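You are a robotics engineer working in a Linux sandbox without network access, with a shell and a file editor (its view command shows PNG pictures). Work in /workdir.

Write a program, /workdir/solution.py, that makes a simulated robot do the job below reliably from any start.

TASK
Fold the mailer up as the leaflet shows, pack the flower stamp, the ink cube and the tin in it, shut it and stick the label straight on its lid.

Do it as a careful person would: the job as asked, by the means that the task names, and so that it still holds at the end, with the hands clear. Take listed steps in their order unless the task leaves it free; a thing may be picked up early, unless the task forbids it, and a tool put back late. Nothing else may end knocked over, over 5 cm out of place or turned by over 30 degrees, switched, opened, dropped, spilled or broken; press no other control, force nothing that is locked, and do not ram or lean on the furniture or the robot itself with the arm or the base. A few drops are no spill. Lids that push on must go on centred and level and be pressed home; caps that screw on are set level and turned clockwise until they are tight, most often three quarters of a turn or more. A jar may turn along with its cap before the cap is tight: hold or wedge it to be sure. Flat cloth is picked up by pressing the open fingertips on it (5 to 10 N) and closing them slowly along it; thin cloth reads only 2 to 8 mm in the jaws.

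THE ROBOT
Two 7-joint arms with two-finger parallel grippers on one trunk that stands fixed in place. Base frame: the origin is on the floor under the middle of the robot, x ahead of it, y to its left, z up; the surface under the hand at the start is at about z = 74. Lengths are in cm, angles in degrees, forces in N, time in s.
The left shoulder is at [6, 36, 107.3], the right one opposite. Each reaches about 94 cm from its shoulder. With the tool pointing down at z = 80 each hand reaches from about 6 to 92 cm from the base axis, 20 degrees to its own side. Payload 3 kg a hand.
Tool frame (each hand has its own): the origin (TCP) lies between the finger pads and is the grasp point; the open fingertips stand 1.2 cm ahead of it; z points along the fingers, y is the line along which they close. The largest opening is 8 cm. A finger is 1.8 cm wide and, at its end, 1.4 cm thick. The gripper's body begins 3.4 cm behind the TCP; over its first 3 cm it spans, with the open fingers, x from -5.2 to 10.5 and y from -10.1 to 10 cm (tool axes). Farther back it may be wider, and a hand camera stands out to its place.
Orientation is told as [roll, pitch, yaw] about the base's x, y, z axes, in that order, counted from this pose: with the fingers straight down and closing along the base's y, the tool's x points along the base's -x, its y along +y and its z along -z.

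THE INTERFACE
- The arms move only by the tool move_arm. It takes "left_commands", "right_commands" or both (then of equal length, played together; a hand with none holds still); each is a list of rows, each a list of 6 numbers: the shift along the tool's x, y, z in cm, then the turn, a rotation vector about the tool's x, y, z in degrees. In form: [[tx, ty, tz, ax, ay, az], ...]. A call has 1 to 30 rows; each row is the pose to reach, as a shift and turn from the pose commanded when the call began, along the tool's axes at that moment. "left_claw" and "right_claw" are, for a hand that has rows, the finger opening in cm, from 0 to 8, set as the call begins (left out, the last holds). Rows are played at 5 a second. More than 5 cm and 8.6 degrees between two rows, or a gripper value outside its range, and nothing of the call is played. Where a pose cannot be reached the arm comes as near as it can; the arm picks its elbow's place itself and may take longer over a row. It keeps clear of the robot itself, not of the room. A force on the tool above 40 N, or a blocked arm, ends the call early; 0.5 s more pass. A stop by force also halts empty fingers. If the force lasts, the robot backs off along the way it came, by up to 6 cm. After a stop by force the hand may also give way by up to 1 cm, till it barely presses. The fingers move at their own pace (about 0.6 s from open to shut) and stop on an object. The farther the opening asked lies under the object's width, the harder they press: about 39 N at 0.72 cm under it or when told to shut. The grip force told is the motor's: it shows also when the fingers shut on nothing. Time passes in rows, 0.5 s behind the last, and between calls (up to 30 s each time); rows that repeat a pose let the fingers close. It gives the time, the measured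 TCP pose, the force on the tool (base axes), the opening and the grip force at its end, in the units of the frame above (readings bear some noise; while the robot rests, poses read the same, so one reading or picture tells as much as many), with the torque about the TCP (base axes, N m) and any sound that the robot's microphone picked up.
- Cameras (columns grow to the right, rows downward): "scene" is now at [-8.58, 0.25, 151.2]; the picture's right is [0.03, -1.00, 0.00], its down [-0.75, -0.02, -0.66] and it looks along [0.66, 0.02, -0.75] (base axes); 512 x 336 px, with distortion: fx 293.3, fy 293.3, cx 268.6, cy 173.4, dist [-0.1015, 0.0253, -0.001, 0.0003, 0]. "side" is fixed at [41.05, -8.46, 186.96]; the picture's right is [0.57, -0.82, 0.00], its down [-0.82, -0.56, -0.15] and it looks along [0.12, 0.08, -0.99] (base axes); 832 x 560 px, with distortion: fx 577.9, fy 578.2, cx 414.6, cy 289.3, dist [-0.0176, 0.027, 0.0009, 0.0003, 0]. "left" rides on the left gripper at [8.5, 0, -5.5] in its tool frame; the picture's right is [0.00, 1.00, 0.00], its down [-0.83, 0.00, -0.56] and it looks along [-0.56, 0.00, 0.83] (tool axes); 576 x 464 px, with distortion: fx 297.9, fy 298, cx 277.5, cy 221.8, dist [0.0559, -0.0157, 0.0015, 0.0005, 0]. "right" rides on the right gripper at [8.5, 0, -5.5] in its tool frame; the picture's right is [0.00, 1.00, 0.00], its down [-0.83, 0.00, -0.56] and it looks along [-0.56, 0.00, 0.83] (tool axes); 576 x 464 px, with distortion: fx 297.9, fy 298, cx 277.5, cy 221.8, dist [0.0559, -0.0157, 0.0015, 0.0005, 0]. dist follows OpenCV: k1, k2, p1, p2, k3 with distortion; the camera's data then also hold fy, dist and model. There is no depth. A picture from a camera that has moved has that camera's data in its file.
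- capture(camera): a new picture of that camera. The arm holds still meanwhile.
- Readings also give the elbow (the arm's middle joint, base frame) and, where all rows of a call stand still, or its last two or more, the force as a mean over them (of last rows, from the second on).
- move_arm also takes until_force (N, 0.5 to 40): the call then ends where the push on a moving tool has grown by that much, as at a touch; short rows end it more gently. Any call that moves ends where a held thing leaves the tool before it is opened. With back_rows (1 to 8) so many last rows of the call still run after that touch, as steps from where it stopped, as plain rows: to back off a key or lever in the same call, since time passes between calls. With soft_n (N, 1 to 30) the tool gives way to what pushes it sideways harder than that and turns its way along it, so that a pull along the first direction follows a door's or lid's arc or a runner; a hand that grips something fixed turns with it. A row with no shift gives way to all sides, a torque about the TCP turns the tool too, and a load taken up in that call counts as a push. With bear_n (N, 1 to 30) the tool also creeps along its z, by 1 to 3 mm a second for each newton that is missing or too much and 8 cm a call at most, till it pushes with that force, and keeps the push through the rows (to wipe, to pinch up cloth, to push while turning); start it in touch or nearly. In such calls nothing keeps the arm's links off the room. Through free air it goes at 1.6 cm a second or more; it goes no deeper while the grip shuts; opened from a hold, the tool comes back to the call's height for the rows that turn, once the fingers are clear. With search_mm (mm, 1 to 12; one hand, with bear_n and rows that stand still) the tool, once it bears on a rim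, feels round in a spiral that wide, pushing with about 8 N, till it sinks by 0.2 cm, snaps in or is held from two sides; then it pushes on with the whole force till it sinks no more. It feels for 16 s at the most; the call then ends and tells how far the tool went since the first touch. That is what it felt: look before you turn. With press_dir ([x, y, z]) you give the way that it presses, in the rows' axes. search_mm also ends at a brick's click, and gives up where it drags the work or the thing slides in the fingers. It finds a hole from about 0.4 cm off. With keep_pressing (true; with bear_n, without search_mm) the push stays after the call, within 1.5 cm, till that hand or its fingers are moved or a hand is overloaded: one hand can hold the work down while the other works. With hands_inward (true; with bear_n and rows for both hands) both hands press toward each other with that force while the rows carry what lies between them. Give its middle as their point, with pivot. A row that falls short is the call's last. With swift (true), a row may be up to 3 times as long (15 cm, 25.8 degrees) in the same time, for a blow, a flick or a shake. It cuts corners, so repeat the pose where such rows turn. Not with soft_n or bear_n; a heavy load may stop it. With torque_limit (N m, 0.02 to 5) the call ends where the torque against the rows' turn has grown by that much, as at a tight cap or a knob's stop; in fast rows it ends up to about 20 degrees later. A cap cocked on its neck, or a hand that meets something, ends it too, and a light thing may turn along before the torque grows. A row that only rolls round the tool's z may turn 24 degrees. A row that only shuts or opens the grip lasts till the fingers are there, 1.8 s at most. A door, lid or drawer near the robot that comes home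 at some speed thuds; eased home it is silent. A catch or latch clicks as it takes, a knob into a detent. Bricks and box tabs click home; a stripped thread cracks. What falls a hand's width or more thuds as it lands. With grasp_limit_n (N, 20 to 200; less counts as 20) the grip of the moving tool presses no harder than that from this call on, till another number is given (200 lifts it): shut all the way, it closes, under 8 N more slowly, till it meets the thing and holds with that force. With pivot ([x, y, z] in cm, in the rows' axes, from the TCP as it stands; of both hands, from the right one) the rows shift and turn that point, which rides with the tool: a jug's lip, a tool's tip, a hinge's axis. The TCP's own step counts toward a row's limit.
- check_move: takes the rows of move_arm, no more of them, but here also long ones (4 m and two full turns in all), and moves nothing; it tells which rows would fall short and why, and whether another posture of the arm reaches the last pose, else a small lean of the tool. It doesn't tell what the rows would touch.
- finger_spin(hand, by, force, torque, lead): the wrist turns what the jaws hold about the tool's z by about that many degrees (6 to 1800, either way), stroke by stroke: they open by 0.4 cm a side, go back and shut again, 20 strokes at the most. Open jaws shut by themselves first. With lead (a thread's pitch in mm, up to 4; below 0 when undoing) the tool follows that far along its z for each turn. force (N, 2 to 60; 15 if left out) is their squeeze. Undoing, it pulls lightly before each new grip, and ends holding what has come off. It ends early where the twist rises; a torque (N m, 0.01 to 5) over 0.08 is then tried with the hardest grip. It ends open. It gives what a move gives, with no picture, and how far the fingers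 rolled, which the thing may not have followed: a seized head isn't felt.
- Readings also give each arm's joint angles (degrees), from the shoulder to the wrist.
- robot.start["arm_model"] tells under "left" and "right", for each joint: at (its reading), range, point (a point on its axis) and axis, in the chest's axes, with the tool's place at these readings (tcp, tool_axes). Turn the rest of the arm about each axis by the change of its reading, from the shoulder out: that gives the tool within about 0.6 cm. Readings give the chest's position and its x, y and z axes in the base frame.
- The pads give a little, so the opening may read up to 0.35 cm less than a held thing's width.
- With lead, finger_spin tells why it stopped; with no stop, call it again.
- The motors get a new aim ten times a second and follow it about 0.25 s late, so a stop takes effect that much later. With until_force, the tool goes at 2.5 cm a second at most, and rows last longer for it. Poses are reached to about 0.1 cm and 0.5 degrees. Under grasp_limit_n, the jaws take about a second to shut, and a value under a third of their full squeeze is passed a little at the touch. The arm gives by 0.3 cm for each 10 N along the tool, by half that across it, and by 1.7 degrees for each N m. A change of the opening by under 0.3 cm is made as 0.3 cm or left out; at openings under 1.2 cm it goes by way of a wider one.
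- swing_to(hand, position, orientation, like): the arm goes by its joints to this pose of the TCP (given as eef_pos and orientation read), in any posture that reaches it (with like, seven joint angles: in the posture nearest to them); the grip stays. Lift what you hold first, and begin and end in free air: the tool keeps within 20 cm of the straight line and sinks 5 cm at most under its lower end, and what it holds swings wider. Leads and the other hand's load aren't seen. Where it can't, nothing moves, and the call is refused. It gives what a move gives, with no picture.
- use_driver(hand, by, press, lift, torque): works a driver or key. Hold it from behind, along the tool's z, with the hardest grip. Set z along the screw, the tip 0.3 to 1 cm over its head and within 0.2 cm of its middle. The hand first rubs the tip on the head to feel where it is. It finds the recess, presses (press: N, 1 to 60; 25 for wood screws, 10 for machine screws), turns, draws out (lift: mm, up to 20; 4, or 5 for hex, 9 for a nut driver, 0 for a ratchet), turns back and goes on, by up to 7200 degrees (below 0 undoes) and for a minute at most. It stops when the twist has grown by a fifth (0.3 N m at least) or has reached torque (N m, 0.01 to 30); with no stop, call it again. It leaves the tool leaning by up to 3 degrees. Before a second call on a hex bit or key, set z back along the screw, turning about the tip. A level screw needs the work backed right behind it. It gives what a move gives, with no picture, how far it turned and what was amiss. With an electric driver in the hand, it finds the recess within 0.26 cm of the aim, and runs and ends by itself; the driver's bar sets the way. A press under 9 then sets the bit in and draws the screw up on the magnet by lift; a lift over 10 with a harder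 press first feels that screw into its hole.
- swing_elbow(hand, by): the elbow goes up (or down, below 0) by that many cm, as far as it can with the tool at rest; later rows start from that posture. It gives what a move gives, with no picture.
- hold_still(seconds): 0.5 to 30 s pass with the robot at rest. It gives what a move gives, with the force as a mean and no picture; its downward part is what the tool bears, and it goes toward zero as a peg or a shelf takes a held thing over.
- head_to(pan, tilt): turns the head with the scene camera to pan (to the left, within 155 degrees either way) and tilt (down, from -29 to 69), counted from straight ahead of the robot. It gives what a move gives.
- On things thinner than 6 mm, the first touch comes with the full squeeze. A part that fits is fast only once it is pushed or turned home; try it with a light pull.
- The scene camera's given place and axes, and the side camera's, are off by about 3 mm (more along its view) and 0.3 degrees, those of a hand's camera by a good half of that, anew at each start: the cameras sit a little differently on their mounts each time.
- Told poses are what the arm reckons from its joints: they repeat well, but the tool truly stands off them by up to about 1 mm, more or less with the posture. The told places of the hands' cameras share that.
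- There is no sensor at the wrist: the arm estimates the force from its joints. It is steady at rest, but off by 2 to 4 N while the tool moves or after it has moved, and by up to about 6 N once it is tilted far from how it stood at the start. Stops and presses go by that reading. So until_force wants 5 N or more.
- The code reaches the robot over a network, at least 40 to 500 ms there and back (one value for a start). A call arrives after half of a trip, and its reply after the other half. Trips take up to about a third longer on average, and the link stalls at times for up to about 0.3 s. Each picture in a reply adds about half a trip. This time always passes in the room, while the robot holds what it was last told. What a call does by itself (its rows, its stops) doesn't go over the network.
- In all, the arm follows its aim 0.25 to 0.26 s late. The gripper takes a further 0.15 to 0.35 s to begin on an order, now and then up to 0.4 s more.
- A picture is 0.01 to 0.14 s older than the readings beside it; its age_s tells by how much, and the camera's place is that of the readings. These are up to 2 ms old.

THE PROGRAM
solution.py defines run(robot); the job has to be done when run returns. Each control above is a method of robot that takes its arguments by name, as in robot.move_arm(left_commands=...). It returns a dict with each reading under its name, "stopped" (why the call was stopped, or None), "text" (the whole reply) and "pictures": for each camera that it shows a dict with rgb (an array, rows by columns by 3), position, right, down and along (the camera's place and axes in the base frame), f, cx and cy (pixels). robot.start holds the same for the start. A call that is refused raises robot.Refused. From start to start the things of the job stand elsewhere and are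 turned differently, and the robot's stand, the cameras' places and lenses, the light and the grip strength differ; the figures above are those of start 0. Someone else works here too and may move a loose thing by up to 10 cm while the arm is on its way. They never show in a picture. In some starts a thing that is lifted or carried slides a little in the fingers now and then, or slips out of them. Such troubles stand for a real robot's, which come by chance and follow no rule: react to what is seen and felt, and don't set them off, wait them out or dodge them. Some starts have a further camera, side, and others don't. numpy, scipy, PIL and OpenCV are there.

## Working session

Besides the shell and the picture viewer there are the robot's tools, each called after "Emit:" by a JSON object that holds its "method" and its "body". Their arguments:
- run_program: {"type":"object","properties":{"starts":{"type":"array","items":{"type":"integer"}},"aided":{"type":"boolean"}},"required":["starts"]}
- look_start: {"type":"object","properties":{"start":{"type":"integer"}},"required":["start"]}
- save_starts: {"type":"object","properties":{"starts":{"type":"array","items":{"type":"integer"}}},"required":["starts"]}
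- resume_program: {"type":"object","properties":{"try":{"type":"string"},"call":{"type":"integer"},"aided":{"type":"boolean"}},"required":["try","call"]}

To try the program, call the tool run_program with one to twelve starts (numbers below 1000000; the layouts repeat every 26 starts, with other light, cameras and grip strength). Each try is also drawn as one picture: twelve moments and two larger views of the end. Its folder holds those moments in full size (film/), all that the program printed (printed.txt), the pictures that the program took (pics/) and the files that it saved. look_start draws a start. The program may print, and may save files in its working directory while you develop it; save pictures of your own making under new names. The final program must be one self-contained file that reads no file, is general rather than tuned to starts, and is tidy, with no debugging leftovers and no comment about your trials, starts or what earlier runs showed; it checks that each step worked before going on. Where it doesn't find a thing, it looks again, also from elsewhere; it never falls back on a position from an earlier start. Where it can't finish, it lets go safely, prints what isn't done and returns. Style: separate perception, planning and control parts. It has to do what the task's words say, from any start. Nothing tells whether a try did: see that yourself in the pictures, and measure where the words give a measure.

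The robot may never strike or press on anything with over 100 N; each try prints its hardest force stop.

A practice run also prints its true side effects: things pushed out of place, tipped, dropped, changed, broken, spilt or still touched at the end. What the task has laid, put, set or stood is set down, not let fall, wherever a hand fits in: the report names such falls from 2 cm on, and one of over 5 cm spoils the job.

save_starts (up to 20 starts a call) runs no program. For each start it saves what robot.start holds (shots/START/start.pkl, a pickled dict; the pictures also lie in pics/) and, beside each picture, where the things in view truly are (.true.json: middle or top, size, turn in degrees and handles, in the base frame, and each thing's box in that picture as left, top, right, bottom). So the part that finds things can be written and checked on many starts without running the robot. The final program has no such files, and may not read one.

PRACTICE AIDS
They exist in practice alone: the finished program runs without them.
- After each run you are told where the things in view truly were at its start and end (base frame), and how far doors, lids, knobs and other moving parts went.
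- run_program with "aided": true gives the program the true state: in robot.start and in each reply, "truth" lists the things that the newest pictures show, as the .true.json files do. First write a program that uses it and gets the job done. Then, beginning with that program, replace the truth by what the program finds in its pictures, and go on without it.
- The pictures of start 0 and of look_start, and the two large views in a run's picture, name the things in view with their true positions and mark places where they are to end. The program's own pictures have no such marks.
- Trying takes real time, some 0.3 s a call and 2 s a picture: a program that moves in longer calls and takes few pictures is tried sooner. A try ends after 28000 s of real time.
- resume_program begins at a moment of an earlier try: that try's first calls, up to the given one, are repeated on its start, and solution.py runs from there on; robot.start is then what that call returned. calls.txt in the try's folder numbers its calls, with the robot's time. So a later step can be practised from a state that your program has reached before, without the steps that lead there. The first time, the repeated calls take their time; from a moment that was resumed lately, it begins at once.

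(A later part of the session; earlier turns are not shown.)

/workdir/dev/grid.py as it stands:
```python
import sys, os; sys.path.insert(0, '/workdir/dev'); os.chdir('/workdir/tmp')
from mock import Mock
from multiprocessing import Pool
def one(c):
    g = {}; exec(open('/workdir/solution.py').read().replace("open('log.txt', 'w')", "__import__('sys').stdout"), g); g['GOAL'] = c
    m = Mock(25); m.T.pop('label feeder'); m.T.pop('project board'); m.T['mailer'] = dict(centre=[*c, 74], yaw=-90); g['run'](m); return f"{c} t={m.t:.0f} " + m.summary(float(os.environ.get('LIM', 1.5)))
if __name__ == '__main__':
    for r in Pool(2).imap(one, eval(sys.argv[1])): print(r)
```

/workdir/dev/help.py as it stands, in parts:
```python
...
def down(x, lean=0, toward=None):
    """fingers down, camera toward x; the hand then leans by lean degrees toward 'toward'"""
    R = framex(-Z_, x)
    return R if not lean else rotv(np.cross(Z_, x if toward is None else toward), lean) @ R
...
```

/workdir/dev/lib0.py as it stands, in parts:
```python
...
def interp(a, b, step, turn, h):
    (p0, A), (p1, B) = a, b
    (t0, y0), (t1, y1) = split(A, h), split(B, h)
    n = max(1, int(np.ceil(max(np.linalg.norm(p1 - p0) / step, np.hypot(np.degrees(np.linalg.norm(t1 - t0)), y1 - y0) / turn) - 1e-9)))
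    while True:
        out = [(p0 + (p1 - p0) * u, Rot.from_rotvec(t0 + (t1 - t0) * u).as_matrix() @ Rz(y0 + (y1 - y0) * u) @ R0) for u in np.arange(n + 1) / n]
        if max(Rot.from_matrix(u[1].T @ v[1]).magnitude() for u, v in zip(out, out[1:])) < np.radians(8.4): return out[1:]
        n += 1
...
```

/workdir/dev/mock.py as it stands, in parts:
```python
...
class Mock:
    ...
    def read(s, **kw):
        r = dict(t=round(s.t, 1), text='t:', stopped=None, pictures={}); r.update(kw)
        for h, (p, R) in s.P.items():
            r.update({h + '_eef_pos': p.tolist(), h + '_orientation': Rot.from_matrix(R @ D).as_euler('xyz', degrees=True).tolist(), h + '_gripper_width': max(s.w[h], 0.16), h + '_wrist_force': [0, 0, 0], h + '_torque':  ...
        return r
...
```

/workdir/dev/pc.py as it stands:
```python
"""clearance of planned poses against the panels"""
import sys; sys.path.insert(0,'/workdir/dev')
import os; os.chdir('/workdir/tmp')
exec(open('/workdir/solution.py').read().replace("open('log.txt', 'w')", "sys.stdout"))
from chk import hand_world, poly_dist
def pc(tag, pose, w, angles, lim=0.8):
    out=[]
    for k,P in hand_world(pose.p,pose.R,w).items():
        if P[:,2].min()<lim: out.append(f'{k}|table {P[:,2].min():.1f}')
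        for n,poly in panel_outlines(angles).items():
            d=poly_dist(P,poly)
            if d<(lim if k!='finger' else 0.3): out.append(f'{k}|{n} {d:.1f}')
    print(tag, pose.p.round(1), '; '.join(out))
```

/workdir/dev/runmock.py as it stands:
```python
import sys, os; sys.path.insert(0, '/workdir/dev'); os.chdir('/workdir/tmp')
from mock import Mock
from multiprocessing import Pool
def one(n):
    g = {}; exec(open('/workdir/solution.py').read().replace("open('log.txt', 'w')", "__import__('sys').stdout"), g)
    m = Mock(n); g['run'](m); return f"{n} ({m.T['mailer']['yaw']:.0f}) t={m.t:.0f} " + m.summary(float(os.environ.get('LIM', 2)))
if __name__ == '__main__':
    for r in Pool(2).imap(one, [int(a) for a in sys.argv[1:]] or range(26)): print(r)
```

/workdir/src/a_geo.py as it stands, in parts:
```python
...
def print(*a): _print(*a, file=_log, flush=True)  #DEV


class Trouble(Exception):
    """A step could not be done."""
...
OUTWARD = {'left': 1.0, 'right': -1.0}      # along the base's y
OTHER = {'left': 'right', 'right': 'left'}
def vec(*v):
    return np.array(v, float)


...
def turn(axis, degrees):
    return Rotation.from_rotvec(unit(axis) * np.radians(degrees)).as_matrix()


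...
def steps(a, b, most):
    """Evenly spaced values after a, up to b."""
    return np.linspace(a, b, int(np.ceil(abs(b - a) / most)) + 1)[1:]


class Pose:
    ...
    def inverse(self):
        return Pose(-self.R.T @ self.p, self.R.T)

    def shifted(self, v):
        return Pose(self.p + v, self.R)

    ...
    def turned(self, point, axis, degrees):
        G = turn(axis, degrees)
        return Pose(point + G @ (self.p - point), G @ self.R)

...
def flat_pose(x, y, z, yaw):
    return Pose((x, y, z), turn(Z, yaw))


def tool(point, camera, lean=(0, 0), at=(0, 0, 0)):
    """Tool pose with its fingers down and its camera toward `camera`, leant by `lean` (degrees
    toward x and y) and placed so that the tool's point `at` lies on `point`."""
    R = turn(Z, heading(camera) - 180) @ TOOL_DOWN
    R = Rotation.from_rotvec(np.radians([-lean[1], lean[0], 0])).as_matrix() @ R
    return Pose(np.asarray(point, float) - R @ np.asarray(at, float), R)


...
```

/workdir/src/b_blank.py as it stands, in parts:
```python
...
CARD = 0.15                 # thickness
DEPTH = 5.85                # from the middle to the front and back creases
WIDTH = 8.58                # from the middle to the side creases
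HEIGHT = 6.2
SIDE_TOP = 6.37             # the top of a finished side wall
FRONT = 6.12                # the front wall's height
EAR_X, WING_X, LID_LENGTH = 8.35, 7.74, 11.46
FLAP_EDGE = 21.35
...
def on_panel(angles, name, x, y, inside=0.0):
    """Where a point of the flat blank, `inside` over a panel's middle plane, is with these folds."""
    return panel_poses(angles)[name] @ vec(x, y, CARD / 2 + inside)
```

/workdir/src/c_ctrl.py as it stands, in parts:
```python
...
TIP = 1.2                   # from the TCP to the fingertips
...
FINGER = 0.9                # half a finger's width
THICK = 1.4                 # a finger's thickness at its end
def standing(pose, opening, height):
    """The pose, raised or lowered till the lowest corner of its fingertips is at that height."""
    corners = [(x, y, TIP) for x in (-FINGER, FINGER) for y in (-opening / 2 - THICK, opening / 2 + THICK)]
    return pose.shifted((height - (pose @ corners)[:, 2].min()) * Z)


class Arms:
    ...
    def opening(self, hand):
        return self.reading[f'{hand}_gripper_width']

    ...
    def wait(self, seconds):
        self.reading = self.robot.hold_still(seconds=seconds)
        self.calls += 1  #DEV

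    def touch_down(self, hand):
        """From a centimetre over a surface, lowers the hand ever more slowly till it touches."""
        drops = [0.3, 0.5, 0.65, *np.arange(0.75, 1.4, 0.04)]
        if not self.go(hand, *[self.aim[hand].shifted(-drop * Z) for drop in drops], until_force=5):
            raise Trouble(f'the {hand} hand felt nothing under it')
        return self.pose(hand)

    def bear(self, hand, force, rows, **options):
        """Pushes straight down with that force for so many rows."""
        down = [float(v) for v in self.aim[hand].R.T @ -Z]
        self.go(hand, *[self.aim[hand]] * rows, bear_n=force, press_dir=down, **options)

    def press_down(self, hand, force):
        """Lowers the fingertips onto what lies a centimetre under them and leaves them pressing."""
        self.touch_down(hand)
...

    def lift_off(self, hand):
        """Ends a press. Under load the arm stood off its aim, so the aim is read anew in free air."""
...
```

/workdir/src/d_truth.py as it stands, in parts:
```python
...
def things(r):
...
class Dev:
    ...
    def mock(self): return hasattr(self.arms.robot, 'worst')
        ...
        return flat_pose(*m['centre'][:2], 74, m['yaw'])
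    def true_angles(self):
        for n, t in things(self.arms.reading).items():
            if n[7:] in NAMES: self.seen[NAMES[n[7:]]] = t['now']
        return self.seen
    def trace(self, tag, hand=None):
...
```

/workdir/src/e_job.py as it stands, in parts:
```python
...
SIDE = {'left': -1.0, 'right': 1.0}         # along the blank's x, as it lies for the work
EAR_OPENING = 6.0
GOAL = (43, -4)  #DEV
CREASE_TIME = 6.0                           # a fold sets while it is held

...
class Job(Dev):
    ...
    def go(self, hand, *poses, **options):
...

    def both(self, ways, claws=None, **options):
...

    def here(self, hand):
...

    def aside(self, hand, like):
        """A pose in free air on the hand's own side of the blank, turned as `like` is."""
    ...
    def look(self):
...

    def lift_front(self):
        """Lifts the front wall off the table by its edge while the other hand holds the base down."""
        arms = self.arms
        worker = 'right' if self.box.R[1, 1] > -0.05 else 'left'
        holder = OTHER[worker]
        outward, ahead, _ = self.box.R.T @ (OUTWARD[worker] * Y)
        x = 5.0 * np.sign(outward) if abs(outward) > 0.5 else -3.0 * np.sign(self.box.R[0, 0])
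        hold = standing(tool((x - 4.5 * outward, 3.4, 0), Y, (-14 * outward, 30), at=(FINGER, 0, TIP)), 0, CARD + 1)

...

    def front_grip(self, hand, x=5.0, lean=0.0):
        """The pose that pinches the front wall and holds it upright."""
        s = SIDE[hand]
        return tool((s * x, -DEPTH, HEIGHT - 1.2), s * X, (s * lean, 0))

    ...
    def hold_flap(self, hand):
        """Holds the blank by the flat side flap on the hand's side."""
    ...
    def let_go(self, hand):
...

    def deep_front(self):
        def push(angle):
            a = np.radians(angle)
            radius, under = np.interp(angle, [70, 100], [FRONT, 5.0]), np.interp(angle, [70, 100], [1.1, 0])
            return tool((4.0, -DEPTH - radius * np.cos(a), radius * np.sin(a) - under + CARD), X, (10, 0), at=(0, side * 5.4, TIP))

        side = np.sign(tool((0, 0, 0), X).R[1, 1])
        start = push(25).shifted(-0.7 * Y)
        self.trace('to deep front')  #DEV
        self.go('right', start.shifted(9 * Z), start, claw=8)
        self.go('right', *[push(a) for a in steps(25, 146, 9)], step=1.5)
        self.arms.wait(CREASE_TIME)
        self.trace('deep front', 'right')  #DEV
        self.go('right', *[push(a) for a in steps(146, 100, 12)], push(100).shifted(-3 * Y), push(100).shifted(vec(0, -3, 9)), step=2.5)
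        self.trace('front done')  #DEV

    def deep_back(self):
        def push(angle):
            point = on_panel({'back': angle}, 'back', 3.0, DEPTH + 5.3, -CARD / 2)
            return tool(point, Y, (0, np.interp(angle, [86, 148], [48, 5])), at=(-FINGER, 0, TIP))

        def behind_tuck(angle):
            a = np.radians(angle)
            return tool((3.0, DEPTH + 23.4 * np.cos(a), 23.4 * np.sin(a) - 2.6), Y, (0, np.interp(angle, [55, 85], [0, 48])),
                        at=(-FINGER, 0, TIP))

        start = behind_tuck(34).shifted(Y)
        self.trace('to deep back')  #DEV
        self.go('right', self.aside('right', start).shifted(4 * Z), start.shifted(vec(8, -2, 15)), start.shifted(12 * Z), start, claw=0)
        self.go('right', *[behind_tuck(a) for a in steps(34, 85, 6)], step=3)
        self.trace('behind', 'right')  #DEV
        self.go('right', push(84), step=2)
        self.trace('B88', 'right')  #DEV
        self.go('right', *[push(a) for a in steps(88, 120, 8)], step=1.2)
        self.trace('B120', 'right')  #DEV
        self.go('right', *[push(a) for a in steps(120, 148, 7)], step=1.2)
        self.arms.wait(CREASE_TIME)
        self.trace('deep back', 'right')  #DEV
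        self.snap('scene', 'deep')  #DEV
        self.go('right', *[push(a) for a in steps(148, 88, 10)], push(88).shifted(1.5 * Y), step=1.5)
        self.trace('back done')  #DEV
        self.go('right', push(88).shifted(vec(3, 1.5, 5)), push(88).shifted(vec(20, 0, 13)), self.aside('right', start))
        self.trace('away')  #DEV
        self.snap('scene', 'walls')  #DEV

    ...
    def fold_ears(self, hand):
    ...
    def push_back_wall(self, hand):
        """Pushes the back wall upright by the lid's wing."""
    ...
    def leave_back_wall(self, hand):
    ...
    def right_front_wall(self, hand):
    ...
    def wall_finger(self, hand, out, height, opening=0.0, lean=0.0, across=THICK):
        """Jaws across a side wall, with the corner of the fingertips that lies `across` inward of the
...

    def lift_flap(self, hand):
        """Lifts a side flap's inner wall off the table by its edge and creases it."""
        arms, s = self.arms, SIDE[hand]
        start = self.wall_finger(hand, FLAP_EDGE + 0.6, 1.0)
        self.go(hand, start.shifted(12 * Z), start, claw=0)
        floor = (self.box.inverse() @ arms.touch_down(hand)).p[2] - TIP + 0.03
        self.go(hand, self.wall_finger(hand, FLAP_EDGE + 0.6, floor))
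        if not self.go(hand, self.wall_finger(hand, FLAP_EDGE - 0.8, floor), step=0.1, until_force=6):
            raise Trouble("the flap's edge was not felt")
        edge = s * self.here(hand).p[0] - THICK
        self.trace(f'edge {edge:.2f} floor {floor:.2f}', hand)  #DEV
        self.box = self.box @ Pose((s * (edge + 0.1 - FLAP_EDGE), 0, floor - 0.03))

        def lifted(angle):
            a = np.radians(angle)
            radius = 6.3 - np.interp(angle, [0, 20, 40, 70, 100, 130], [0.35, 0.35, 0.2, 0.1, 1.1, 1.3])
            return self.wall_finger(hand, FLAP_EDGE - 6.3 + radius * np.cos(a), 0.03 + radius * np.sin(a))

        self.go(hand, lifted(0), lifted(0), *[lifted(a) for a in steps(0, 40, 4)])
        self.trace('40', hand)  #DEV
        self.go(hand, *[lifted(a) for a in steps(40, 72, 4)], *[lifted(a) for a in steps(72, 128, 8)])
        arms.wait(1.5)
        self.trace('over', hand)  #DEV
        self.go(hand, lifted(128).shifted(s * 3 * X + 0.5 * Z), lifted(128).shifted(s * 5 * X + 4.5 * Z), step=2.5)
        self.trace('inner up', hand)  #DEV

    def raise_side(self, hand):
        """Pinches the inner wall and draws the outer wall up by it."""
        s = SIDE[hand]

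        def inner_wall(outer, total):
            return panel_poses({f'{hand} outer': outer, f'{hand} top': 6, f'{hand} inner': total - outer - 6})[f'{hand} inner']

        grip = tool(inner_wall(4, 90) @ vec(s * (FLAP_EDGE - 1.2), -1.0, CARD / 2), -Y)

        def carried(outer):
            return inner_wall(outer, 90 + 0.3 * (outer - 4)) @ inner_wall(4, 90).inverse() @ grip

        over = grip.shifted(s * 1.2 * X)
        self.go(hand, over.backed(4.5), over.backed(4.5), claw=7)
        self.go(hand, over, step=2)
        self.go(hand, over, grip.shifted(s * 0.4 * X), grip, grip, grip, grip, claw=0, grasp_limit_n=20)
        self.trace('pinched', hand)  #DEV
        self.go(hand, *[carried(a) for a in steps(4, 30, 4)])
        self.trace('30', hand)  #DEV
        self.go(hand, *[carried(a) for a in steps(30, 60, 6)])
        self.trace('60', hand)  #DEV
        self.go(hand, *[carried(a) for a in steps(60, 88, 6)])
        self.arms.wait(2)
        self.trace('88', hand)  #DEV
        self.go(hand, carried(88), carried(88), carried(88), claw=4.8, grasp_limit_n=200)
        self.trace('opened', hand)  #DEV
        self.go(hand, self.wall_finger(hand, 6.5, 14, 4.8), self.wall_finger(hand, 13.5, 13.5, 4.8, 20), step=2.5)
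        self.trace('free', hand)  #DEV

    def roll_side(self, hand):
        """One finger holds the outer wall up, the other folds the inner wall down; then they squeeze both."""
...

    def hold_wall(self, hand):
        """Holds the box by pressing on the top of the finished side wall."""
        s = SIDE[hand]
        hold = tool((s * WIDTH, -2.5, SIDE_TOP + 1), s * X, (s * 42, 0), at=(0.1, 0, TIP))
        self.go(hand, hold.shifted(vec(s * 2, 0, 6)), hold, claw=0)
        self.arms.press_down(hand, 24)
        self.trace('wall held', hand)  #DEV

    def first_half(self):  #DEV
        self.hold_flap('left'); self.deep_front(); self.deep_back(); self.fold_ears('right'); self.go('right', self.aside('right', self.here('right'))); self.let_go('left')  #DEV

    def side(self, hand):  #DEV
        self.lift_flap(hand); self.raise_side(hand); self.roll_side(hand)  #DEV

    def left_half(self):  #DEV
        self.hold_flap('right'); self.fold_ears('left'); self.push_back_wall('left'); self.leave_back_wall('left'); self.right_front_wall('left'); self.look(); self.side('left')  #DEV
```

```bash
cd /workdir && python3 - <<'E'
p='src/e_job.py'; s=open(p).read()
def cut(a,b,new):
    global s
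    i=s.index(a); j=s.index(b,i); s=s[:i]+new+s[j:]
cut("    def lift_front(self):","    def front_grip(",'''    def lift_edge(self, hand, on_edge, length, inward):
        """Lifts a flat panel by pushing on its edge, as a fingernail would, and tips it over its crease.
        on_edge(out, height) puts the fingertip that far from the crease and that high over the table."""
        arms = self.arms
        floor = (self.box.inverse() @ arms.touch_down(hand)).p[2] - TIP
        self.go(hand, on_edge(length + 0.8, floor - 0.05))
        self.go(hand, on_edge(length - 1.0, floor - 0.05), step=0.1, until_force=6)
        self.trace('edge', hand)  #DEV

        def lifted(angle, beyond, short=0.0):
            a = np.radians(angle)
            return on_edge((length - short) * np.cos(a) - beyond, floor + (length - short) * np.sin(a))

        beyond = (self.here(hand).p - lifted(0, 0).p) @ inward
        way = [lifted(0, beyond).shifted(-0.05 * Z)] * 4 + [lifted(a, beyond) for a in steps(0, 36, 3)]
        self.go(hand, *way, bear_n=9, press_dir=[float(v) for v in self.here(hand).R.T @ inward])
        beyond = (self.here(hand).p - lifted(36, 0).p) @ inward
        self.trace(f'36 beyond {beyond:.2f} floor {floor:.2f}', hand)  #DEV
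        if abs(beyond) > 1.3:
            return None
        return lambda angle: lifted(angle, beyond, np.interp(angle, [36, 70, 100, 130], [0.15, 0.05, 1.1, 1.3]))

    def lift_front(self):
        """Lifts the front wall off the table by its edge while the other hand holds the base down."""
        arms = self.arms
        worker = 'right' if self.box.R[1, 1] > -0.05 else 'left'
        holder = OTHER[worker]
        outward, ahead, _ = self.box.R.T @ (OUTWARD[worker] * Y)
        x = 5.0 * np.sign(outward) if abs(outward) > 0.5 else -3.0 * np.sign(self.box.R[0, 0])
        hold = standing(tool((x - 4.5 * outward, 3.4, 0), Y, (-14 * outward, 30), at=(FINGER, 0, TIP)), 0, CARD + 1)

        def on_edge(out, height):
            lean = np.interp(out, [1.0, 4.0], [17, 0]) * vec(outward, min(1.3 * ahead, 0))
            pose = tool((x, -DEPTH - out, height), -Y, lean, at=(-FINGER, 0, TIP))
            return pose.shifted(-THICK * abs(np.sin(np.radians(lean[0]))) * Z)

        start = on_edge(FRONT + 0.8, 1.0)
        self.trace('to front')  #DEV
        self.both({worker: [self.aside(worker, start)], holder: [self.aside(holder, hold)]}, {worker: 0, holder: 0})
        self.both({worker: [start.shifted(vec(0, -2, 13)), start], holder: [hold.shifted(12 * Z), hold]})
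        arms.press_down(holder, 27)
        lifted = self.lift_edge(worker, on_edge, FRONT, Y)
        self.trace('holder', holder)  #DEV
        self.go(worker, *[lifted(a) for a in steps(36, 72, 4)])
        self.trace('72', worker)  #DEV
        self.go(worker, *[lifted(a) for a in steps(72, 104, 8)])
        arms.wait(3)
        self.trace('front over', worker)  #DEV
        self.go(worker, lifted(104).shifted(-7 * Y), start.shifted(vec(0, -1, 14)), self.aside(worker, start), step=3)
        self.let_go(holder)
        self.trace('front up')  #DEV

''')
cut("    def deep_front(self):","    def deep_back(",'''    def deep_front(self):
        """Overfolds the front wall so that it springs back to upright. Open jaws keep the hand off the back wall."""
        def push(angle, opening):
            a = np.radians(angle)
            radius, under = np.interp(angle, [70, 100], [FRONT, 5.0]), np.interp(angle, [70, 100], [1.1, 0])
            return tool((4.0, -DEPTH - radius * np.cos(a), radius * np.sin(a) - under + CARD), X, (10, 0),
                        at=(0, opening / 2 + THICK, TIP))

        start = push(30, 0).shifted(-0.7 * Y)
        self.trace('to deep front')  #DEV
        self.go('right', start.shifted(9 * Z), start, claw=0)
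        self.go('right', *[push(a, 0) for a in steps(30, 75, 9)], step=1.5)
        self.go('right', *[push(75, w) for w in (2, 5, 8, 8)], claw=8)
        self.go('right', *[push(a, 8) for a in steps(75, 146, 9)], step=1.5)
        self.arms.wait(CREASE_TIME)
        self.trace('deep front', 'right')  #DEV
        away = push(100, 8).shifted(-2 * Y)
        self.go('right', *[push(a, 8) for a in steps(146, 100, 12)], away, away.shifted(9 * Z), step=2.5)
        self.trace('front done')  #DEV

''')
s=s.replace("""        self.go('right', push(88).shifted(vec(3, 1.5, 5)), push(88).shifted(vec(20, 0, 13)), self.aside('right', start))
""","""        self.go('right', behind_tuck(80).shifted(1.5 * Y), behind_tuck(55), behind_tuck(55).shifted(vec(2, 0, 11)),
                behind_tuck(55).shifted(vec(20, -5, 12)), self.aside('right', start))
""")
cut("    def lift_flap(self, hand):","    def raise_side(",'''    def lift_flap(self, hand):
        """Lifts a side flap's inner wall off the table by its edge and creases it."""
        s, length = SIDE[hand], 6.3

        def on_edge(out, height):
            return self.wall_finger(hand, FLAP_EDGE - length + out, height)

        start = on_edge(length + 0.8, 1.0)
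        self.go(hand, start.shifted(12 * Z), start, claw=0)
        lifted = self.lift_edge(hand, on_edge, length, -s * X)
        self.trace('holder', OTHER[hand])  #DEV
        self.go(hand, *[lifted(a) for a in steps(36, 72, 4)], *[lifted(a) for a in steps(72, 128, 8)])
        self.arms.wait(1.5)
        self.trace('over', hand)  #DEV
        self.go(hand, lifted(128).shifted(s * 3 * X + 0.5 * Z), lifted(128).shifted(s * 5 * X + 4.5 * Z), step=2.5)
        self.trace('inner up', hand)  #DEV

''')
cut("    def hold_wall(self, hand):","    def first_half(",'''    def hold_wall(self, hand):
        """Holds the box by pressing on the top of a finished side wall, the hand turned clear of the lid's wing."""
        s, point = SIDE[hand], vec(SIDE[hand] * WIDTH, -2.5, SIDE_TOP + 1)
        hold = tool(point, s * X, (s * 42, 0), at=(0.1, 0, TIP))
        hold = hold.turned(point, hold.R[:, 2], s * 22).shifted(0.25 * Z)
        self.go(hand, hold.shifted(vec(s * 3, -3, 7)), hold, claw=0)
        self.arms.press_down(hand, 24)
        self.trace('wall held', hand)  #DEV

    def leave_wall(self, hand):
        self.arms.lift_off(hand)
        self.go(hand, self.here(hand).shifted(vec(SIDE[hand] * 4, -3, 5)), self.aside(hand, self.here(hand)))

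    def slide_box(self, hand, goal):
        """Draws the box to a new place by its finished side wall."""
        grip = self.wall_finger(hand, WIDTH - 0.235, 4.6, across=0)
        self.go(hand, grip.shifted(5 * Z), grip, claw=4)
        self.go(hand, grip, grip, grip, claw=0)
        self.trace('wall taken', hand)  #DEV
        self.arms.go(hand, goal @ grip.shifted(0.1 * Z), goal @ grip, step=2, swing=4)
        self.box = goal
        self.go(hand, grip, grip, grip, claw=4)
        self.go(hand, grip.shifted(6 * Z))
        self.trace('slid', hand)  #DEV

    def fold_wing(self, hand):
        """Sweeps a wing of the upright lid inward from the side, far enough to spring back square."""
        s = SIDE[hand]

        def push(angle):
            a = np.radians(angle)
            give = np.interp(angle, [0, 20, 50, 90, 120, 150], [0, 0.8, 0.6, 0, -0.4, -1.0])
            radius = np.interp(angle, [0, 60, 90, 120], [4.3, 4.3, 4.6, 4.3])
            point = vec(s * (WING_X + radius * np.cos(a)), DEPTH - radius * np.sin(a) - give, HEIGHT + 5.2)
            return tool(point, -Y, (s * 75, 0), at=(FINGER * np.interp(angle, [70, 110], [1, -1]), s * THICK, TIP))

        start = push(-25)
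        self.trace('to wing', hand)  #DEV
        self.go(hand, self.aside(hand, start), start.shifted(vec(s * 5, -2, 8)), start.shifted(s * 4 * X), start, claw=0)
        for a0, a1 in ((-25, 20), (20, 50), (50, 90), (90, 120), (120, 155)):  #DEV
            self.go(hand, *[push(a) for a in steps(a0, a1, 8)], step=1.5)
            self.trace(f'wing {a1}', hand)  #DEV
        self.arms.wait(CREASE_TIME)
        self.go(hand, *[push(a) for a in steps(155, 85, 14)], push(85).shifted(s * 3 * X), step=1.5)
        self.go(hand, push(85).shifted(vec(s * 6, -2, 7)), self.aside(hand, start))
        self.trace('wing done', hand)  #DEV

    def shut_lid(self, hand):
        """Lowers the lid by its tuck flap, folds that over the front wall, lifts its tip inside and presses the lid home."""
        s = SIDE[hand]

        def on_tuck(lid, tuck):
            point = on_panel({'back': 90, 'lid': lid, 'tuck': tuck}, 'tuck', s * 4.5, 23.51 + 4.0, -CARD / 2)
            return tool(point, -Y, at=(FINGER * np.interp(lid + tuck, [80, 100], [1, -1]), 0, TIP))

        def on_lid(lid):
            return tool(on_panel({'back': 90, 'lid': lid}, 'lid', s * 3.0, 22.3, -CARD / 2), -Y, at=(FINGER, 0, TIP))

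        def way(*folds):
            return [on_tuck(*fold) for fold in folds]

        start = on_tuck(-18, 0)
        self.trace('to lid', hand)  #DEV
        self.go(hand, self.aside(hand, start), start.shifted(vec(s * 14, -3, 7)), start.shifted(7 * Z), start, claw=0)
        for a0, a1 in ((-18, 25), (25, 45), (45, 90)):  #DEV
            self.go(hand, *[on_tuck(a, 2) for a in steps(a0, a1, 5)])
            self.trace(f'lid {a1}', hand)  #DEV
        self.go(hand, *way((90, 10), (90, 25), (89, 41), (88, 57), (86, 72)), step=0.6)
        self.arms.wait(3)
        self.trace('tuck 72', hand)  #DEV
        self.go(hand, *way((75, 84), (63, 96), (55, 105), (50, 120)), step=0.7)
        self.trace('tuck up', hand)  #DEV
        self.go(hand, *way((52, 123), (60, 116), (67, 109)), step=0.7)
        self.trace('tuck in', hand)  #DEV
        inside = on_tuck(67, 109)
        self.go(hand, inside.shifted(-2 * Y), inside.shifted(vec(0, -2, 8)), on_lid(67).shifted(3 * Z), step=2)
        self.trace('let go', hand)  #DEV
        self.go(hand, *[on_lid(a) for a in steps(62, 86, 3)])
        self.arms.bear(hand, 15, 10)
        self.trace('pressed', hand)  #DEV
        self.arms.lift_off(hand)
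        self.arms.wait(5)
        self.trace('shut', hand)  #DEV

    def pack(self, name):
        """Takes a thing by its top and sets it into the box, as low as the walls let the hand come."""
        arms, item = self.arms, self.true_item(name)
        width, place = ITEMS[name]
        cameras = [turn(Z, item.yaw + 90 + a) @ X for a in ((0, 180) if name == 'flower stamp' else (0, 90, 180, 270))]
        grip = tool(item.p - 1.2 * Z, max(cameras, key=lambda camera: camera @ vec(-0.8, 0.6, 0)), at=(0, 0, TIP))
        self.trace('to ' + name)  #DEV
        arms.go('left', grip.shifted(10 * Z), claw=min(width + 2.4, 8))
        arms.go('left', grip.shifted(2 * Z), grip, step=2)
        arms.go('left', *[grip] * 3, claw=0)
        self.trace('gripped', 'left')  #DEV
        low = tool((*place, 1.95), -Y, (0, -9 if place[1] > 0 else 0), at=(0, 0, TIP))
        over = low.shifted(vec(0, -0.8, 6.5))
        arms.go('left', grip.shifted((self.box.p[2] + over.p[2] - grip.p[2]) * Z), self.box @ over, step=3)
        self.go('left', low.shifted(2 * Z), step=2)
        self.go('left', low, step=0.5, until_force=6)
        self.trace('lowered', 'left')  #DEV
        self.go('left', *[self.here('left')] * 3, claw=arms.opening('left') + 0.9)
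        self.go('left', low.shifted(3 * Z), over.shifted(2 * Z), step=3)
        self.trace('packed', 'left')  #DEV

''')
cut("    def first_half(","zzzz","") if 0 else None
i=s.index("    def first_half("); s=s[:i]+'''    def first_half(self):  #DEV
        self.hold_flap('left'); self.deep_front(); self.deep_back(); self.let_go('left')  #DEV

    def side(self, hand):  #DEV
        self.lift_flap(hand); self.raise_side(hand); self.roll_side(hand)  #DEV

    def left_half(self):  #DEV
        self.hold_flap('right'); self.fold_ears('left'); self.push_back_wall('left'); self.leave_back_wall('left'); self.right_front_wall('left'); self.look(); self.side('left'); self.let_go('right')  #DEV

    def move_over(self):  #DEV
        self.slide_box('left', flat_pose(*GOAL2, 74, -90)); self.hold_wall('left')  #DEV

    def right_half(self):  #DEV
        self.fold_ears('right'); self.look(); self.side('right'); self.go('right', self.here('right').shifted(vec(8, -3, 4)), self.aside('right', self.here('right'))); self.leave_wall('left')  #DEV

    def pack_all(self):  #DEV
        for name in ITEMS: self.pack(name)  #DEV

    def wings(self):  #DEV
        self.hold_wall('left'); self.fold_wing('right'); self.leave_wall('left'); self.look(); self.hold_wall('right'); self.fold_wing('left')  #DEV
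'''
s=s.replace("GOAL = (43, -4)  #DEV\n","""GOAL = (43, -4); GOAL2 = (43, 4)  #DEV
ITEMS = {'tin': (4.4, (0.0, 1.45)), 'ink cube': (3.4, (-3.1, -2.6)), 'flower stamp': (5.0, (2.2, -2.6))}
""")
s=s.replace("90 + 0.3 * (outer - 4)","90 + 0.2 * (outer - 4)")
open(p,'w').write(s)
p='src/d_truth.py'; s=open(p).read()
s=s.replace("    def true_angles(self):","""    def true_item(self, name):
        if not self.mock():
            for t in (things(self.arms.robot.start), things(self.arms.reading)): self.known = {**getattr(self, 'known', {}), **t}
        t = self.arms.robot.T[name] if self.mock() else self.known[name]
        return flat_pose(*t['centre'][:2], t['foot_top_z'][1], t['yaw'])
    def true_angles(self):""")
open(p,'w').write(s)
E
sed -i "s/g\['GOAL'\] = c/g['GOAL'] = g['GOAL2'] = c/" dev/grid.py
./build lift_front place_blank first_half left_half move_over right_half pack_all wings "shut_lid('left')"; OMP_NUM_THREADS=1 python3 dev/runmock.py 25 | cut -c1-1500
cat > tmp/t1.py <<'E'
exec(open('/workdir/dev/pc.py').read())
A={'front':88,'back':90,'left outer':90,'left top':90,'left inner':90}
for h in('left','right'):
  for w in ('front','back'): A[f'{h} {w} ear']=88
for s in(-1,1):
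  point=vec(s*WIDTH,-2.5,SIDE_TOP); hold = tool(point, s * X, (s * 42, 0), at=(0.1, 0, TIP)); hold = hold.turned(point, hold.R[:, 2], s * 22).shifted(0.25 * Z); pc(f'hold',hold,0,A,2); print(hold@vec(9,0,-7))
  for angle in (-25,0,45,90,120,150):
    a = np.radians(angle); radius=4.3
    point = vec(s * (WING_X + radius * np.cos(a)), DEPTH - radius * np.sin(a), HEIGHT + 5.2)
    p=tool(point, -Y, (s * 75, 0), at=(FINGER * np.interp(angle, [70, 110], [1, -1]), s * THICK, TIP))
    if s<0: pc(f'wing{angle}',p,0,{**A,'left wing':max(angle,0)},1.5)
E
python3 tmp/t1.py
```

```text
25 (-84) t=588 to front:l.table 2.0; placed:l.table 1.6; free:l.board 0.4; away:l.board 1.7; at back ear:l.board 1.4; front righted:l.board 1.0; edge:l.board 1.0; to tin:l.board -1.3; gripped:l.board 1.0; to ink cube:l.board -1.2; to flower stamp:l.board -1.2; to wing:l.board -1.1; wing 20:l.board -0.8; wing 50:l.board -0.5; wing 90:l.board 0.0; wing 120:l.board 0.5; wing 155:l.board -0.8; let go:hands 1.8
hold [-9.3 -2.5  7.6] finger|left outer 0.2; finger|left top 0.2; body|left wing 0.6
[-20.2   -5.83   7.19]
wing-25 [-13.2   8.6  10.4] body|table 1.5
wing0 [-13.6   6.7  10.4] finger|left wing -0.1; body|table 1.5
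wing45 [-12.3   3.7  10.4] finger|left wing -0.1; body|table 1.5
wing90 [-9.3  1.5 10.4] finger|left wing -0.1; body|table 1.5
wing120 [-7.1  1.2 10.4] finger|left wing -0.1; body|table 1.5
wing150 [-5.5  2.8 10.4] finger|left wing -0.1; body|table 1.5; body|lid 0.9; body|tuck 1.1; body|left outer 1.4; body|left top 1.4; body|left wing 0.7; block|lid 0.8; block|left wing 0.8
hold [ 9.3 -2.5  7.6] body|right wing 0.6
[20.2  -5.83  7.19]
```

```bash
cd /workdir && sed -i 's/give, HEIGHT + 5.2)/give, HEIGHT + 5.5)/; s/\[1, -1\]), s \* THICK, TIP))/[1, -1]), -s * THICK, TIP))/' src/e_job.py && sed -i 's/GOAL = (43, -4); GOAL2 = (43, 4)/GOAL = (43, -5); GOAL2 = (43, 2)/' src/e_job.py && ./build lift_front place_blank first_half left_half move_over right_half pack_all wings "shut_lid('left')"; OMP_NUM_THREADS=1 python3 dev/runmock.py 25 | cut -c1-1500
```

```text
25 (-84) t=588 to front:l.table 2.0; placed:l.table 1.6; free:l.board 1.2; at back ear:l.board 1.9; front righted:l.board 1.7; edge:l.board 1.7; to tin:l.board -1.3; gripped:l.board 1.0; to ink cube:l.board -1.2; to flower stamp:l.board -1.2; let go:hands 1.8
```

Emit:
{"method": "run_program", "body": {"starts": [25], "aided": true}}

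```text
start 25: the program ran to its end; ended at 0 s after 0 calls; force stops 0; side effects: none; picture: runs/048_start25/film.png
truly, at the start (base frame, cm): mailer middle [50.1, -3.6, 74.1], turned -84.0 degrees; flower stamp middle [59.6, 36.7, 75.8], turned -58.0 degrees; mailer inside top [50.5, -3.5, 74.2], turned -84.0 degrees; ink cube middle [52.3, 32.8, 75.8], turned -68.0 degrees; tin middle [44.9, 29.0, 75.7], turned -62.0 degrees; label middle [55.3, -38.5, 81.5], turned -76.0 degrees; mailer right back ear middle [60.1, -13.5, 74.1], turned to 0.0 degrees (shut 90.0, open 0.0); mailer right lid wing middle [69.0, -11.6, 74.1], turned to 0.0 degrees (shut 90.0, open 0.0); label feeder middle [59.5, -37.5, 77.7], turned -76.0 degrees; mailer right inner wall middle [52.1, -21.8, 74.1], turned to 0.0 degrees (shut 90.0, open 0.0); mailer right wall top middle [51.8, -18.5, 74.1], turned to 0.0 degrees (shut 90.0, open 0.0); mailer right outer wall middle [51.4, -15.2, 74.1], turned to -0.0 degrees (shut 90.0, open 0.0); mailer back wall middle [59.0, -2.6, 74.1], turned to -0.0 degrees (shut 90.0, open 0.0); mailer lid middle [67.8, -1.6, 74.1], turned to -0.0 degrees (shut 90.0, open 0.0); project board middle [52.3, 32.8, 74.4], turned -62.0 degrees; mailer left inner wall middle [48.1, 14.6, 74.1], turned to 0.0 degrees (shut 90.0, open 0.0)
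truly, at the end (base frame, cm): mailer middle [50.1, -3.6, 74.1], turned -84.0 degrees; flower stamp middle [59.6, 36.7, 75.8], turned -58.0 degrees; mailer inside top [50.5, -3.5, 74.2], turned -84.0 degrees; ink cube middle [52.3, 32.8, 75.8], turned -68.0 degrees; tin middle [44.9, 29.0, 75.7], turned -62.0 degrees; label middle [55.3, -38.5, 81.5], turned -76.0 degrees; mailer right back ear middle [60.1, -13.5, 74.1], turned to 0.0 degrees (shut 90.0, open 0.0); mailer right lid wing middle [69.0, -11.6, 74.1], turned to 0.0 degrees (shut 90.0, open 0.0); label feeder middle [59.5, -37.5, 77.7], turned -76.0 degrees; mailer right inner wall middle [52.1, -21.8, 74.1], turned to 0.0 degrees (shut 90.0, open 0.0); mailer right wall top middle [51.8, -18.5, 74.1], turned to 0.0 degrees (shut 90.0, open 0.0); mailer right outer wall middle [51.4, -15.2, 74.1], turned to -0.0 degrees (shut 90.0, open 0.0); mailer back wall middle [59.0, -2.6, 74.1], turned to -0.0 degrees (shut 90.0, open 0.0); mailer lid middle [67.8, -1.6, 74.1], turned to -0.0 degrees (shut 90.0, open 0.0); project board middle [52.3, 32.8, 74.4], turned -62.0 degrees; mailer left inner wall middle [48.1, 14.6, 74.1], turned to 0.0 degrees (shut 90.0, open 0.0)
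truly, parts that move: mailer right back ear turns from 90 (shut) to 0 (open) degrees: 0 at the start, 0 to 0 on the way, 0 at the end; mailer right lid wing turns from 90 (shut) to 0 (open) degrees: 0 at the start, 0 to 0 on the way, 0 at the end; mailer right inner wall turns from 90 (shut) to 0 (open) degrees: 0 at the start, 0 to 0 on the way, 0 at the end; mailer right wall top turns from 90 (shut) to 0 (open) degrees: 0 at the start, 0 to 0 on the way, 0 at the end; mailer right outer wall turns from 90 (shut) to 0 (open) degrees: -0 at the start, -0 to -0 on the way, -0 at the end; mailer back wall turns from 90 (shut) to 0 (open) degrees: -0 at the start, -0 to -0 on the way, -0 at the end; mailer lid turns from 90 (shut) to 0 (open) degrees: -0 at the start, -0 to -0 on the way, -0 at the end; mailer left inner wall turns from 90 (shut) to 0 (open) degrees: 0 at the start, 0 to 0 on the way, 0 at the end
```

```bash
cd /workdir && ./L 1 600; cat runs/048_start25/printed.txt | head; grep -n "def mock" src/d_truth.py
```

```text
/workdir/runs/048_start25 05:58:25
['line 837, in run', 'line 303, in true_box', "TypeError: 'function' object is not subscriptable"] [[5.0, -26.3, 6.3, 147.1, 3.2, 59.1, 9.0], [9.6, 14.7, 4.6, 110.2, -1.4, 55.1, 14.9]]
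13:    def mock(self): return hasattr(self.arms.robot, 'worst')
```

```bash
cd /workdir && sed -i "s/hasattr(self.arms.robot, 'worst')/type(self.arms.robot).__name__ in ('Mock', 'Rec')/" src/d_truth.py && ./build lift_front place_blank first_half left_half move_over right_half pack_all wings "shut_lid('left')"
```

```text
(no output)
```

Emit:
{"method": "run_program", "body": {"starts": [25], "aided": true}}

```text
start 25: the program ran to its end; ended at 20 s after 8 calls; force stops 1, the hardest at 40 N; side effects: kit box is still touched; picture: runs/049_start25/film.png
truly, at the start (base frame, cm): mailer middle [50.1, -3.6, 74.1], turned -84.0 degrees; flower stamp middle [59.6, 36.7, 75.8], turned -58.0 degrees; mailer inside top [50.5, -3.5, 74.2], turned -84.0 degrees; ink cube middle [52.3, 32.8, 75.8], turned -68.0 degrees; tin middle [44.9, 29.0, 75.7], turned -62.0 degrees; label middle [55.3, -38.5, 81.5], turned -76.0 degrees; mailer right back ear middle [60.1, -13.5, 74.1], turned to 0.0 degrees (shut 90.0, open 0.0); mailer right lid wing middle [69.0, -11.6, 74.1], turned to 0.0 degrees (shut 90.0, open 0.0); label feeder middle [59.5, -37.5, 77.7], turned -76.0 degrees; mailer right inner wall middle [52.1, -21.8, 74.1], turned to 0.0 degrees (shut 90.0, open 0.0); mailer right wall top middle [51.8, -18.5, 74.1], turned to 0.0 degrees (shut 90.0, open 0.0); mailer right outer wall middle [51.4, -15.2, 74.1], turned to -0.0 degrees (shut 90.0, open 0.0); mailer back wall middle [59.0, -2.6, 74.1], turned to -0.0 degrees (shut 90.0, open 0.0); mailer lid middle [67.8, -1.6, 74.1], turned to -0.0 degrees (shut 90.0, open 0.0); project board middle [52.3, 32.8, 74.4], turned -62.0 degrees; mailer left inner wall middle [48.1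, 14.6, 74.1], turned to 0.0 degrees (shut 90.0, open 0.0)
truly, at the end (base frame, cm): mailer middle [50.1, -3.6, 74.1], turned -84.0 degrees; flower stamp middle [59.6, 36.7, 75.8], turned -58.0 degrees; mailer inside top [50.5, -3.5, 74.2], turned -84.0 degrees; ink cube middle [52.3, 32.8, 75.8], turned -68.0 degrees; tin middle [44.9, 29.0, 75.7], turned -62.0 degrees; label middle [55.3, -38.5, 81.5], turned -76.0 degrees; mailer back wall middle [59.0, -2.6, 74.1], turned to 0.0 degrees (shut 90.0, open 0.0); mailer front wall middle [41.3, -4.6, 74.1], turned to 0.0 degrees (shut 90.0, open 0.0); mailer right front ear middle [42.6, -15.4, 74.1], turned to 0.0 degrees (shut 90.0, open 0.0); mailer right outer wall middle [51.4, -15.2, 74.1], turned to 0.0 degrees (shut 90.0, open 0.0); mailer right back ear middle [60.1, -13.5, 74.1], turned to 0.0 degrees (shut 90.0, open 0.0); mailer left outer wall middle [48.8, 8.0, 74.1], turned to 0.0 degrees (shut 90.0, open 0.0); mailer left back ear middle [57.7, 8.3, 74.1], turned to 0.0 degrees (shut 90.0, open 0.0); mailer lid middle [67.8, -1.6, 74.1], turned to -0.0 degrees (shut 90.0, open 0.0); mailer right wall top middle [51.8, -18.5, 74.1], turned to -0.0 degrees (shut 90.0, open 0.0); mailer left wall top middle [48.5, 11.4, 74.1], turned to -0.0 degrees (shut 90.0, open 0.0)
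truly, parts that move: mailer right back ear turns from 90 (shut) to 0 (open) degrees: 0 at the start, 0 to 0 on the way, 0 at the end; mailer right lid wing turns from 90 (shut) to 0 (open) degrees: 0 at the start, 0 to 0 on the way, 0 at the end; mailer right inner wall turns from 90 (shut) to 0 (open) degrees: 0 at the start, 0 to 0 on the way, 0 at the end; mailer right wall top turns from 90 (shut) to 0 (open) degrees: 0 at the start, 0 to 0 on the way, -0 at the end; mailer right outer wall turns from 90 (shut) to 0 (open) degrees: -0 at the start, -0 to -0 on the way, 0 at the end; mailer back wall turns from 90 (shut) to 0 (open) degrees: -0 at the start, -0 to -0 on the way, 0 at the end; mailer lid turns from 90 (shut) to 0 (open) degrees: -0 at the start, -0 to -0 on the way, -0 at the end; mailer left inner wall turns from 90 (shut) to 0 (open) degrees: 0 at the start, 0 to 0 on the way, 0 at the end
```

```bash
cd /workdir && ./L 1 300; cut -c1-150 runs/049_start25/calls.txt
```

```text
/workdir/runs/049_start25 06:00:17
== lift_front call 0
0 to front: (50.1,-3.6,0.1 -84 0) 
19 edge: (50.1,-3.6,0.1 -84 0)  | r p=[  4.94 -13.47   1.25] F=[-0.5 -1.   0.4] w=0.0 q=[ 27  23   7 150 -25   7  52]
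   >> 20.0 ['stopped in row 4 (right hand): the force on the tool passed its limit at 40 N (the readings are from after the stop); the commanded pose is now the measured one']
['line 842, in run', 'e 1, in <module>', 'line 429, in lift_front', 'line 403, in lift_edge', 'line 370, in go', 'line 256, in go', 'line 226, in move', 'line 252, in _play', "    raise Trouble('a move was cut short')", '<run_path>.Trouble: a move was cut short'] [[32.7, 47.7, 0.2, 94.9, 34.1, 59.0,
== end call 8
1 5.4 s move_arm
2 8.2 s move_arm
3 12.1 s move_arm
4 13.3 s move_arm
5 16.4 s move_arm
6 17.2 s move_arm
7 18.6 s move_arm
8 20.0 s move_arm
```

```bash
cd /workdir && python3 - <<'E'
p='src/e_job.py'; s=open(p).read()
def cut(a,b,new):
    global s
    i=s.index(a); j=s.index(b,i); s=s[:i]+new+s[j:]
cut("        arms = self.arms\n        floor = (self.box.inverse() @ arms.touch_down(hand))","    def lift_front(",'''        floor = (self.box.inverse() @ self.arms.touch_down(hand)).p[2] - TIP
        self.go(hand, on_edge(length + 0.8, floor + 0.04))
        if not self.go(hand, on_edge(length - 1.0, floor + 0.04), step=0.1, until_force=6):
            raise Trouble("a panel's edge was not felt")
        beyond = (self.here(hand).p - on_edge(length, 0).p) @ inward
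        self.trace(f'edge beyond {beyond:.2f} floor {floor:.2f}', hand)  #DEV

        def lifted(angle):
            a = np.radians(angle)
            radius = length - np.interp(angle, [0, 20, 40, 70, 100, 130], [0.45, 0.45, 0.2, 0.05, 1.1, 1.3])
            return on_edge(radius * np.cos(a) - beyond, floor - 0.06 + radius * np.sin(a))

        clear = lifted(0).shifted(-0.6 * inward)
        self.go(hand, clear, clear, lifted(0), lifted(0), lifted(0), *[lifted(a) for a in steps(0, 36, 4)])
        self.trace('36', hand)  #DEV
        return lifted

''')
s=s.replace("lifted = self.lift_edge(worker, on_edge, FRONT, Y)\n        self.trace('holder', holder)  #DEV\n","lifted = self.lift_edge(worker, on_edge, FRONT, Y)\n")
open(p,'w').write(s)
E
./build lift_front place_blank first_half left_half move_over right_half pack_all wings "shut_lid('left')"; OMP_NUM_THREADS=1 python3 dev/runmock.py 25 | cut -c1-500
```

```text
25 (-84) t=597 to front:l.table 2.0; placed:l.table 1.6; free:l.board 1.2; at back ear:l.board 1.9; front righted:l.board 1.7; edge beyond 1.00 floor 0.05:l.board 1.9; to tin:l.board -1.3; gripped:l.board 1.0; to ink cube:l.board -1.2; to flower stamp:l.board -1.2; let go:hands 1.8
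```

Emit:
{"method": "run_program", "body": {"starts": [25], "aided": true}}

```text
start 25: the program ran to its end; ended at 449 s after 185 calls; force stops 2, the hardest at 40 N; side effects: kit ink is still touched; kit tin was dropped, not set down; tin was let fall 8 cm into its place; picture: runs/050_start25/film.png
truly, at the start (base frame, cm): mailer middle [50.1, -3.6, 74.1], turned -84.0 degrees; flower stamp middle [59.6, 36.7, 75.8], turned -58.0 degrees; mailer inside top [50.5, -3.5, 74.2], turned -84.0 degrees; ink cube middle [52.3, 32.8, 75.8], turned -68.0 degrees; tin middle [44.9, 29.0, 75.7], turned -62.0 degrees; label middle [55.3, -38.5, 81.5], turned -76.0 degrees; mailer right back ear middle [60.1, -13.5, 74.1], turned to 0.0 degrees (shut 90.0, open 0.0); mailer right lid wing middle [69.0, -11.6, 74.1], turned to 0.0 degrees (shut 90.0, open 0.0); label feeder middle [59.5, -37.5, 77.7], turned -76.0 degrees; mailer right inner wall middle [52.1, -21.8, 74.1], turned to 0.0 degrees (shut 90.0, open 0.0); mailer right wall top middle [51.8, -18.5, 74.1], turned to 0.0 degrees (shut 90.0, open 0.0); mailer right outer wall middle [51.4, -15.2, 74.1], turned to -0.0 degrees (shut 90.0, open 0.0); mailer back wall middle [59.0, -2.6, 74.1], turned to -0.0 degrees (shut 90.0, open 0.0); mailer lid middle [67.8, -1.6, 74.1], turned to -0.0 degrees (shut 90.0, open 0.0); project board middle [52.3, 32.8, 74.4], turned -62.0 degrees; mailer left inner wall middle [48.1, 14.6, 74.1], turned to 0.0 degrees (shut 90.0, open 0.0)
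truly, at the end (base frame, cm): mailer middle [43.6, 1.7, 74.1], turned -90.0 degrees; flower stamp middle [59.6, 36.7, 75.8], turned -58.0 degrees; mailer inside top [44.0, 1.7, 74.2], turned -90.0 degrees; ink cube middle [46.9, 30.0, 75.8], turned -70.0 degrees; tin middle [44.3, 2.0, 75.0], turned -1.0 degrees; label middle [55.3, -38.5, 81.5], turned -76.0 degrees; project board middle [52.3, 32.8, 74.4], turned -62.0 degrees; mailer right lid wing middle [49.7, -8.4, 86.2], turned to -0.4 degrees (shut 90.0, open 0.0); mailer left lid wing middle [49.7, 11.8, 86.2], turned to 0.5 degrees (shut 90.0, open 0.0); mailer left back ear middle [46.9, 10.1, 77.1], turned to 89.5 degrees (shut 90.0, open 0.0); label feeder middle [59.5, -37.5, 77.7], turned -76.0 degrees; mailer left outer wall middle [43.7, 10.3, 77.2], turned to 89.6 degrees (shut 90.0, open 0.0); mailer left wall top middle [43.7, 10.1, 80.3], turned to 87.9 degrees (shut 90.0, open 0.0); mailer left inner wall middle [43.7, 9.8, 77.3], turned to 91.4 degrees (shut 90.0, open 0.0); mailer right wall top middle [43.6, -6.6, 80.3], turned to 89.4 degrees (shut 90.0, open 0.0); mailer left front ear middle [35.2, 12.7, 75.4], turned to -0.5 degrees (shut 90.0, open 0.0)
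truly, parts that move: mailer right back ear turns from 90 (shut) to 0 (open) degrees: 0 at the start, -13.7 to 157.4 on the way, 89.5 at the end; mailer right lid wing turns from 90 (shut) to 0 (open) degrees: 0 at the start, -0.4 to 0.1 on the way, -0.4 at the end; mailer right inner wall turns from 90 (shut) to 0 (open) degrees: 0 at the start, 0 to 140.4 on the way, 90 at the end; mailer right wall top turns from 90 (shut) to 0 (open) degrees: 0 at the start, -0.9 to 90.5 on the way, 89.4 at the end; mailer right outer wall turns from 90 (shut) to 0 (open) degrees: -0 at the start, -3.1 to 90.4 on the way, 89.6 at the end; mailer back wall turns from 90 (shut) to 0 (open) degrees: -0 at the start, -0 to 147.1 on the way, 89.3 at the end; mailer lid turns from 90 (shut) to 0 (open) degrees: -0 at the start, -7.1 to 4.6 on the way, -0.8 at the end; mailer left inner wall turns from 90 (shut) to 0 (open) degrees: 0 at the start, 0 to 140.8 on the way, 91.4 at the end
```

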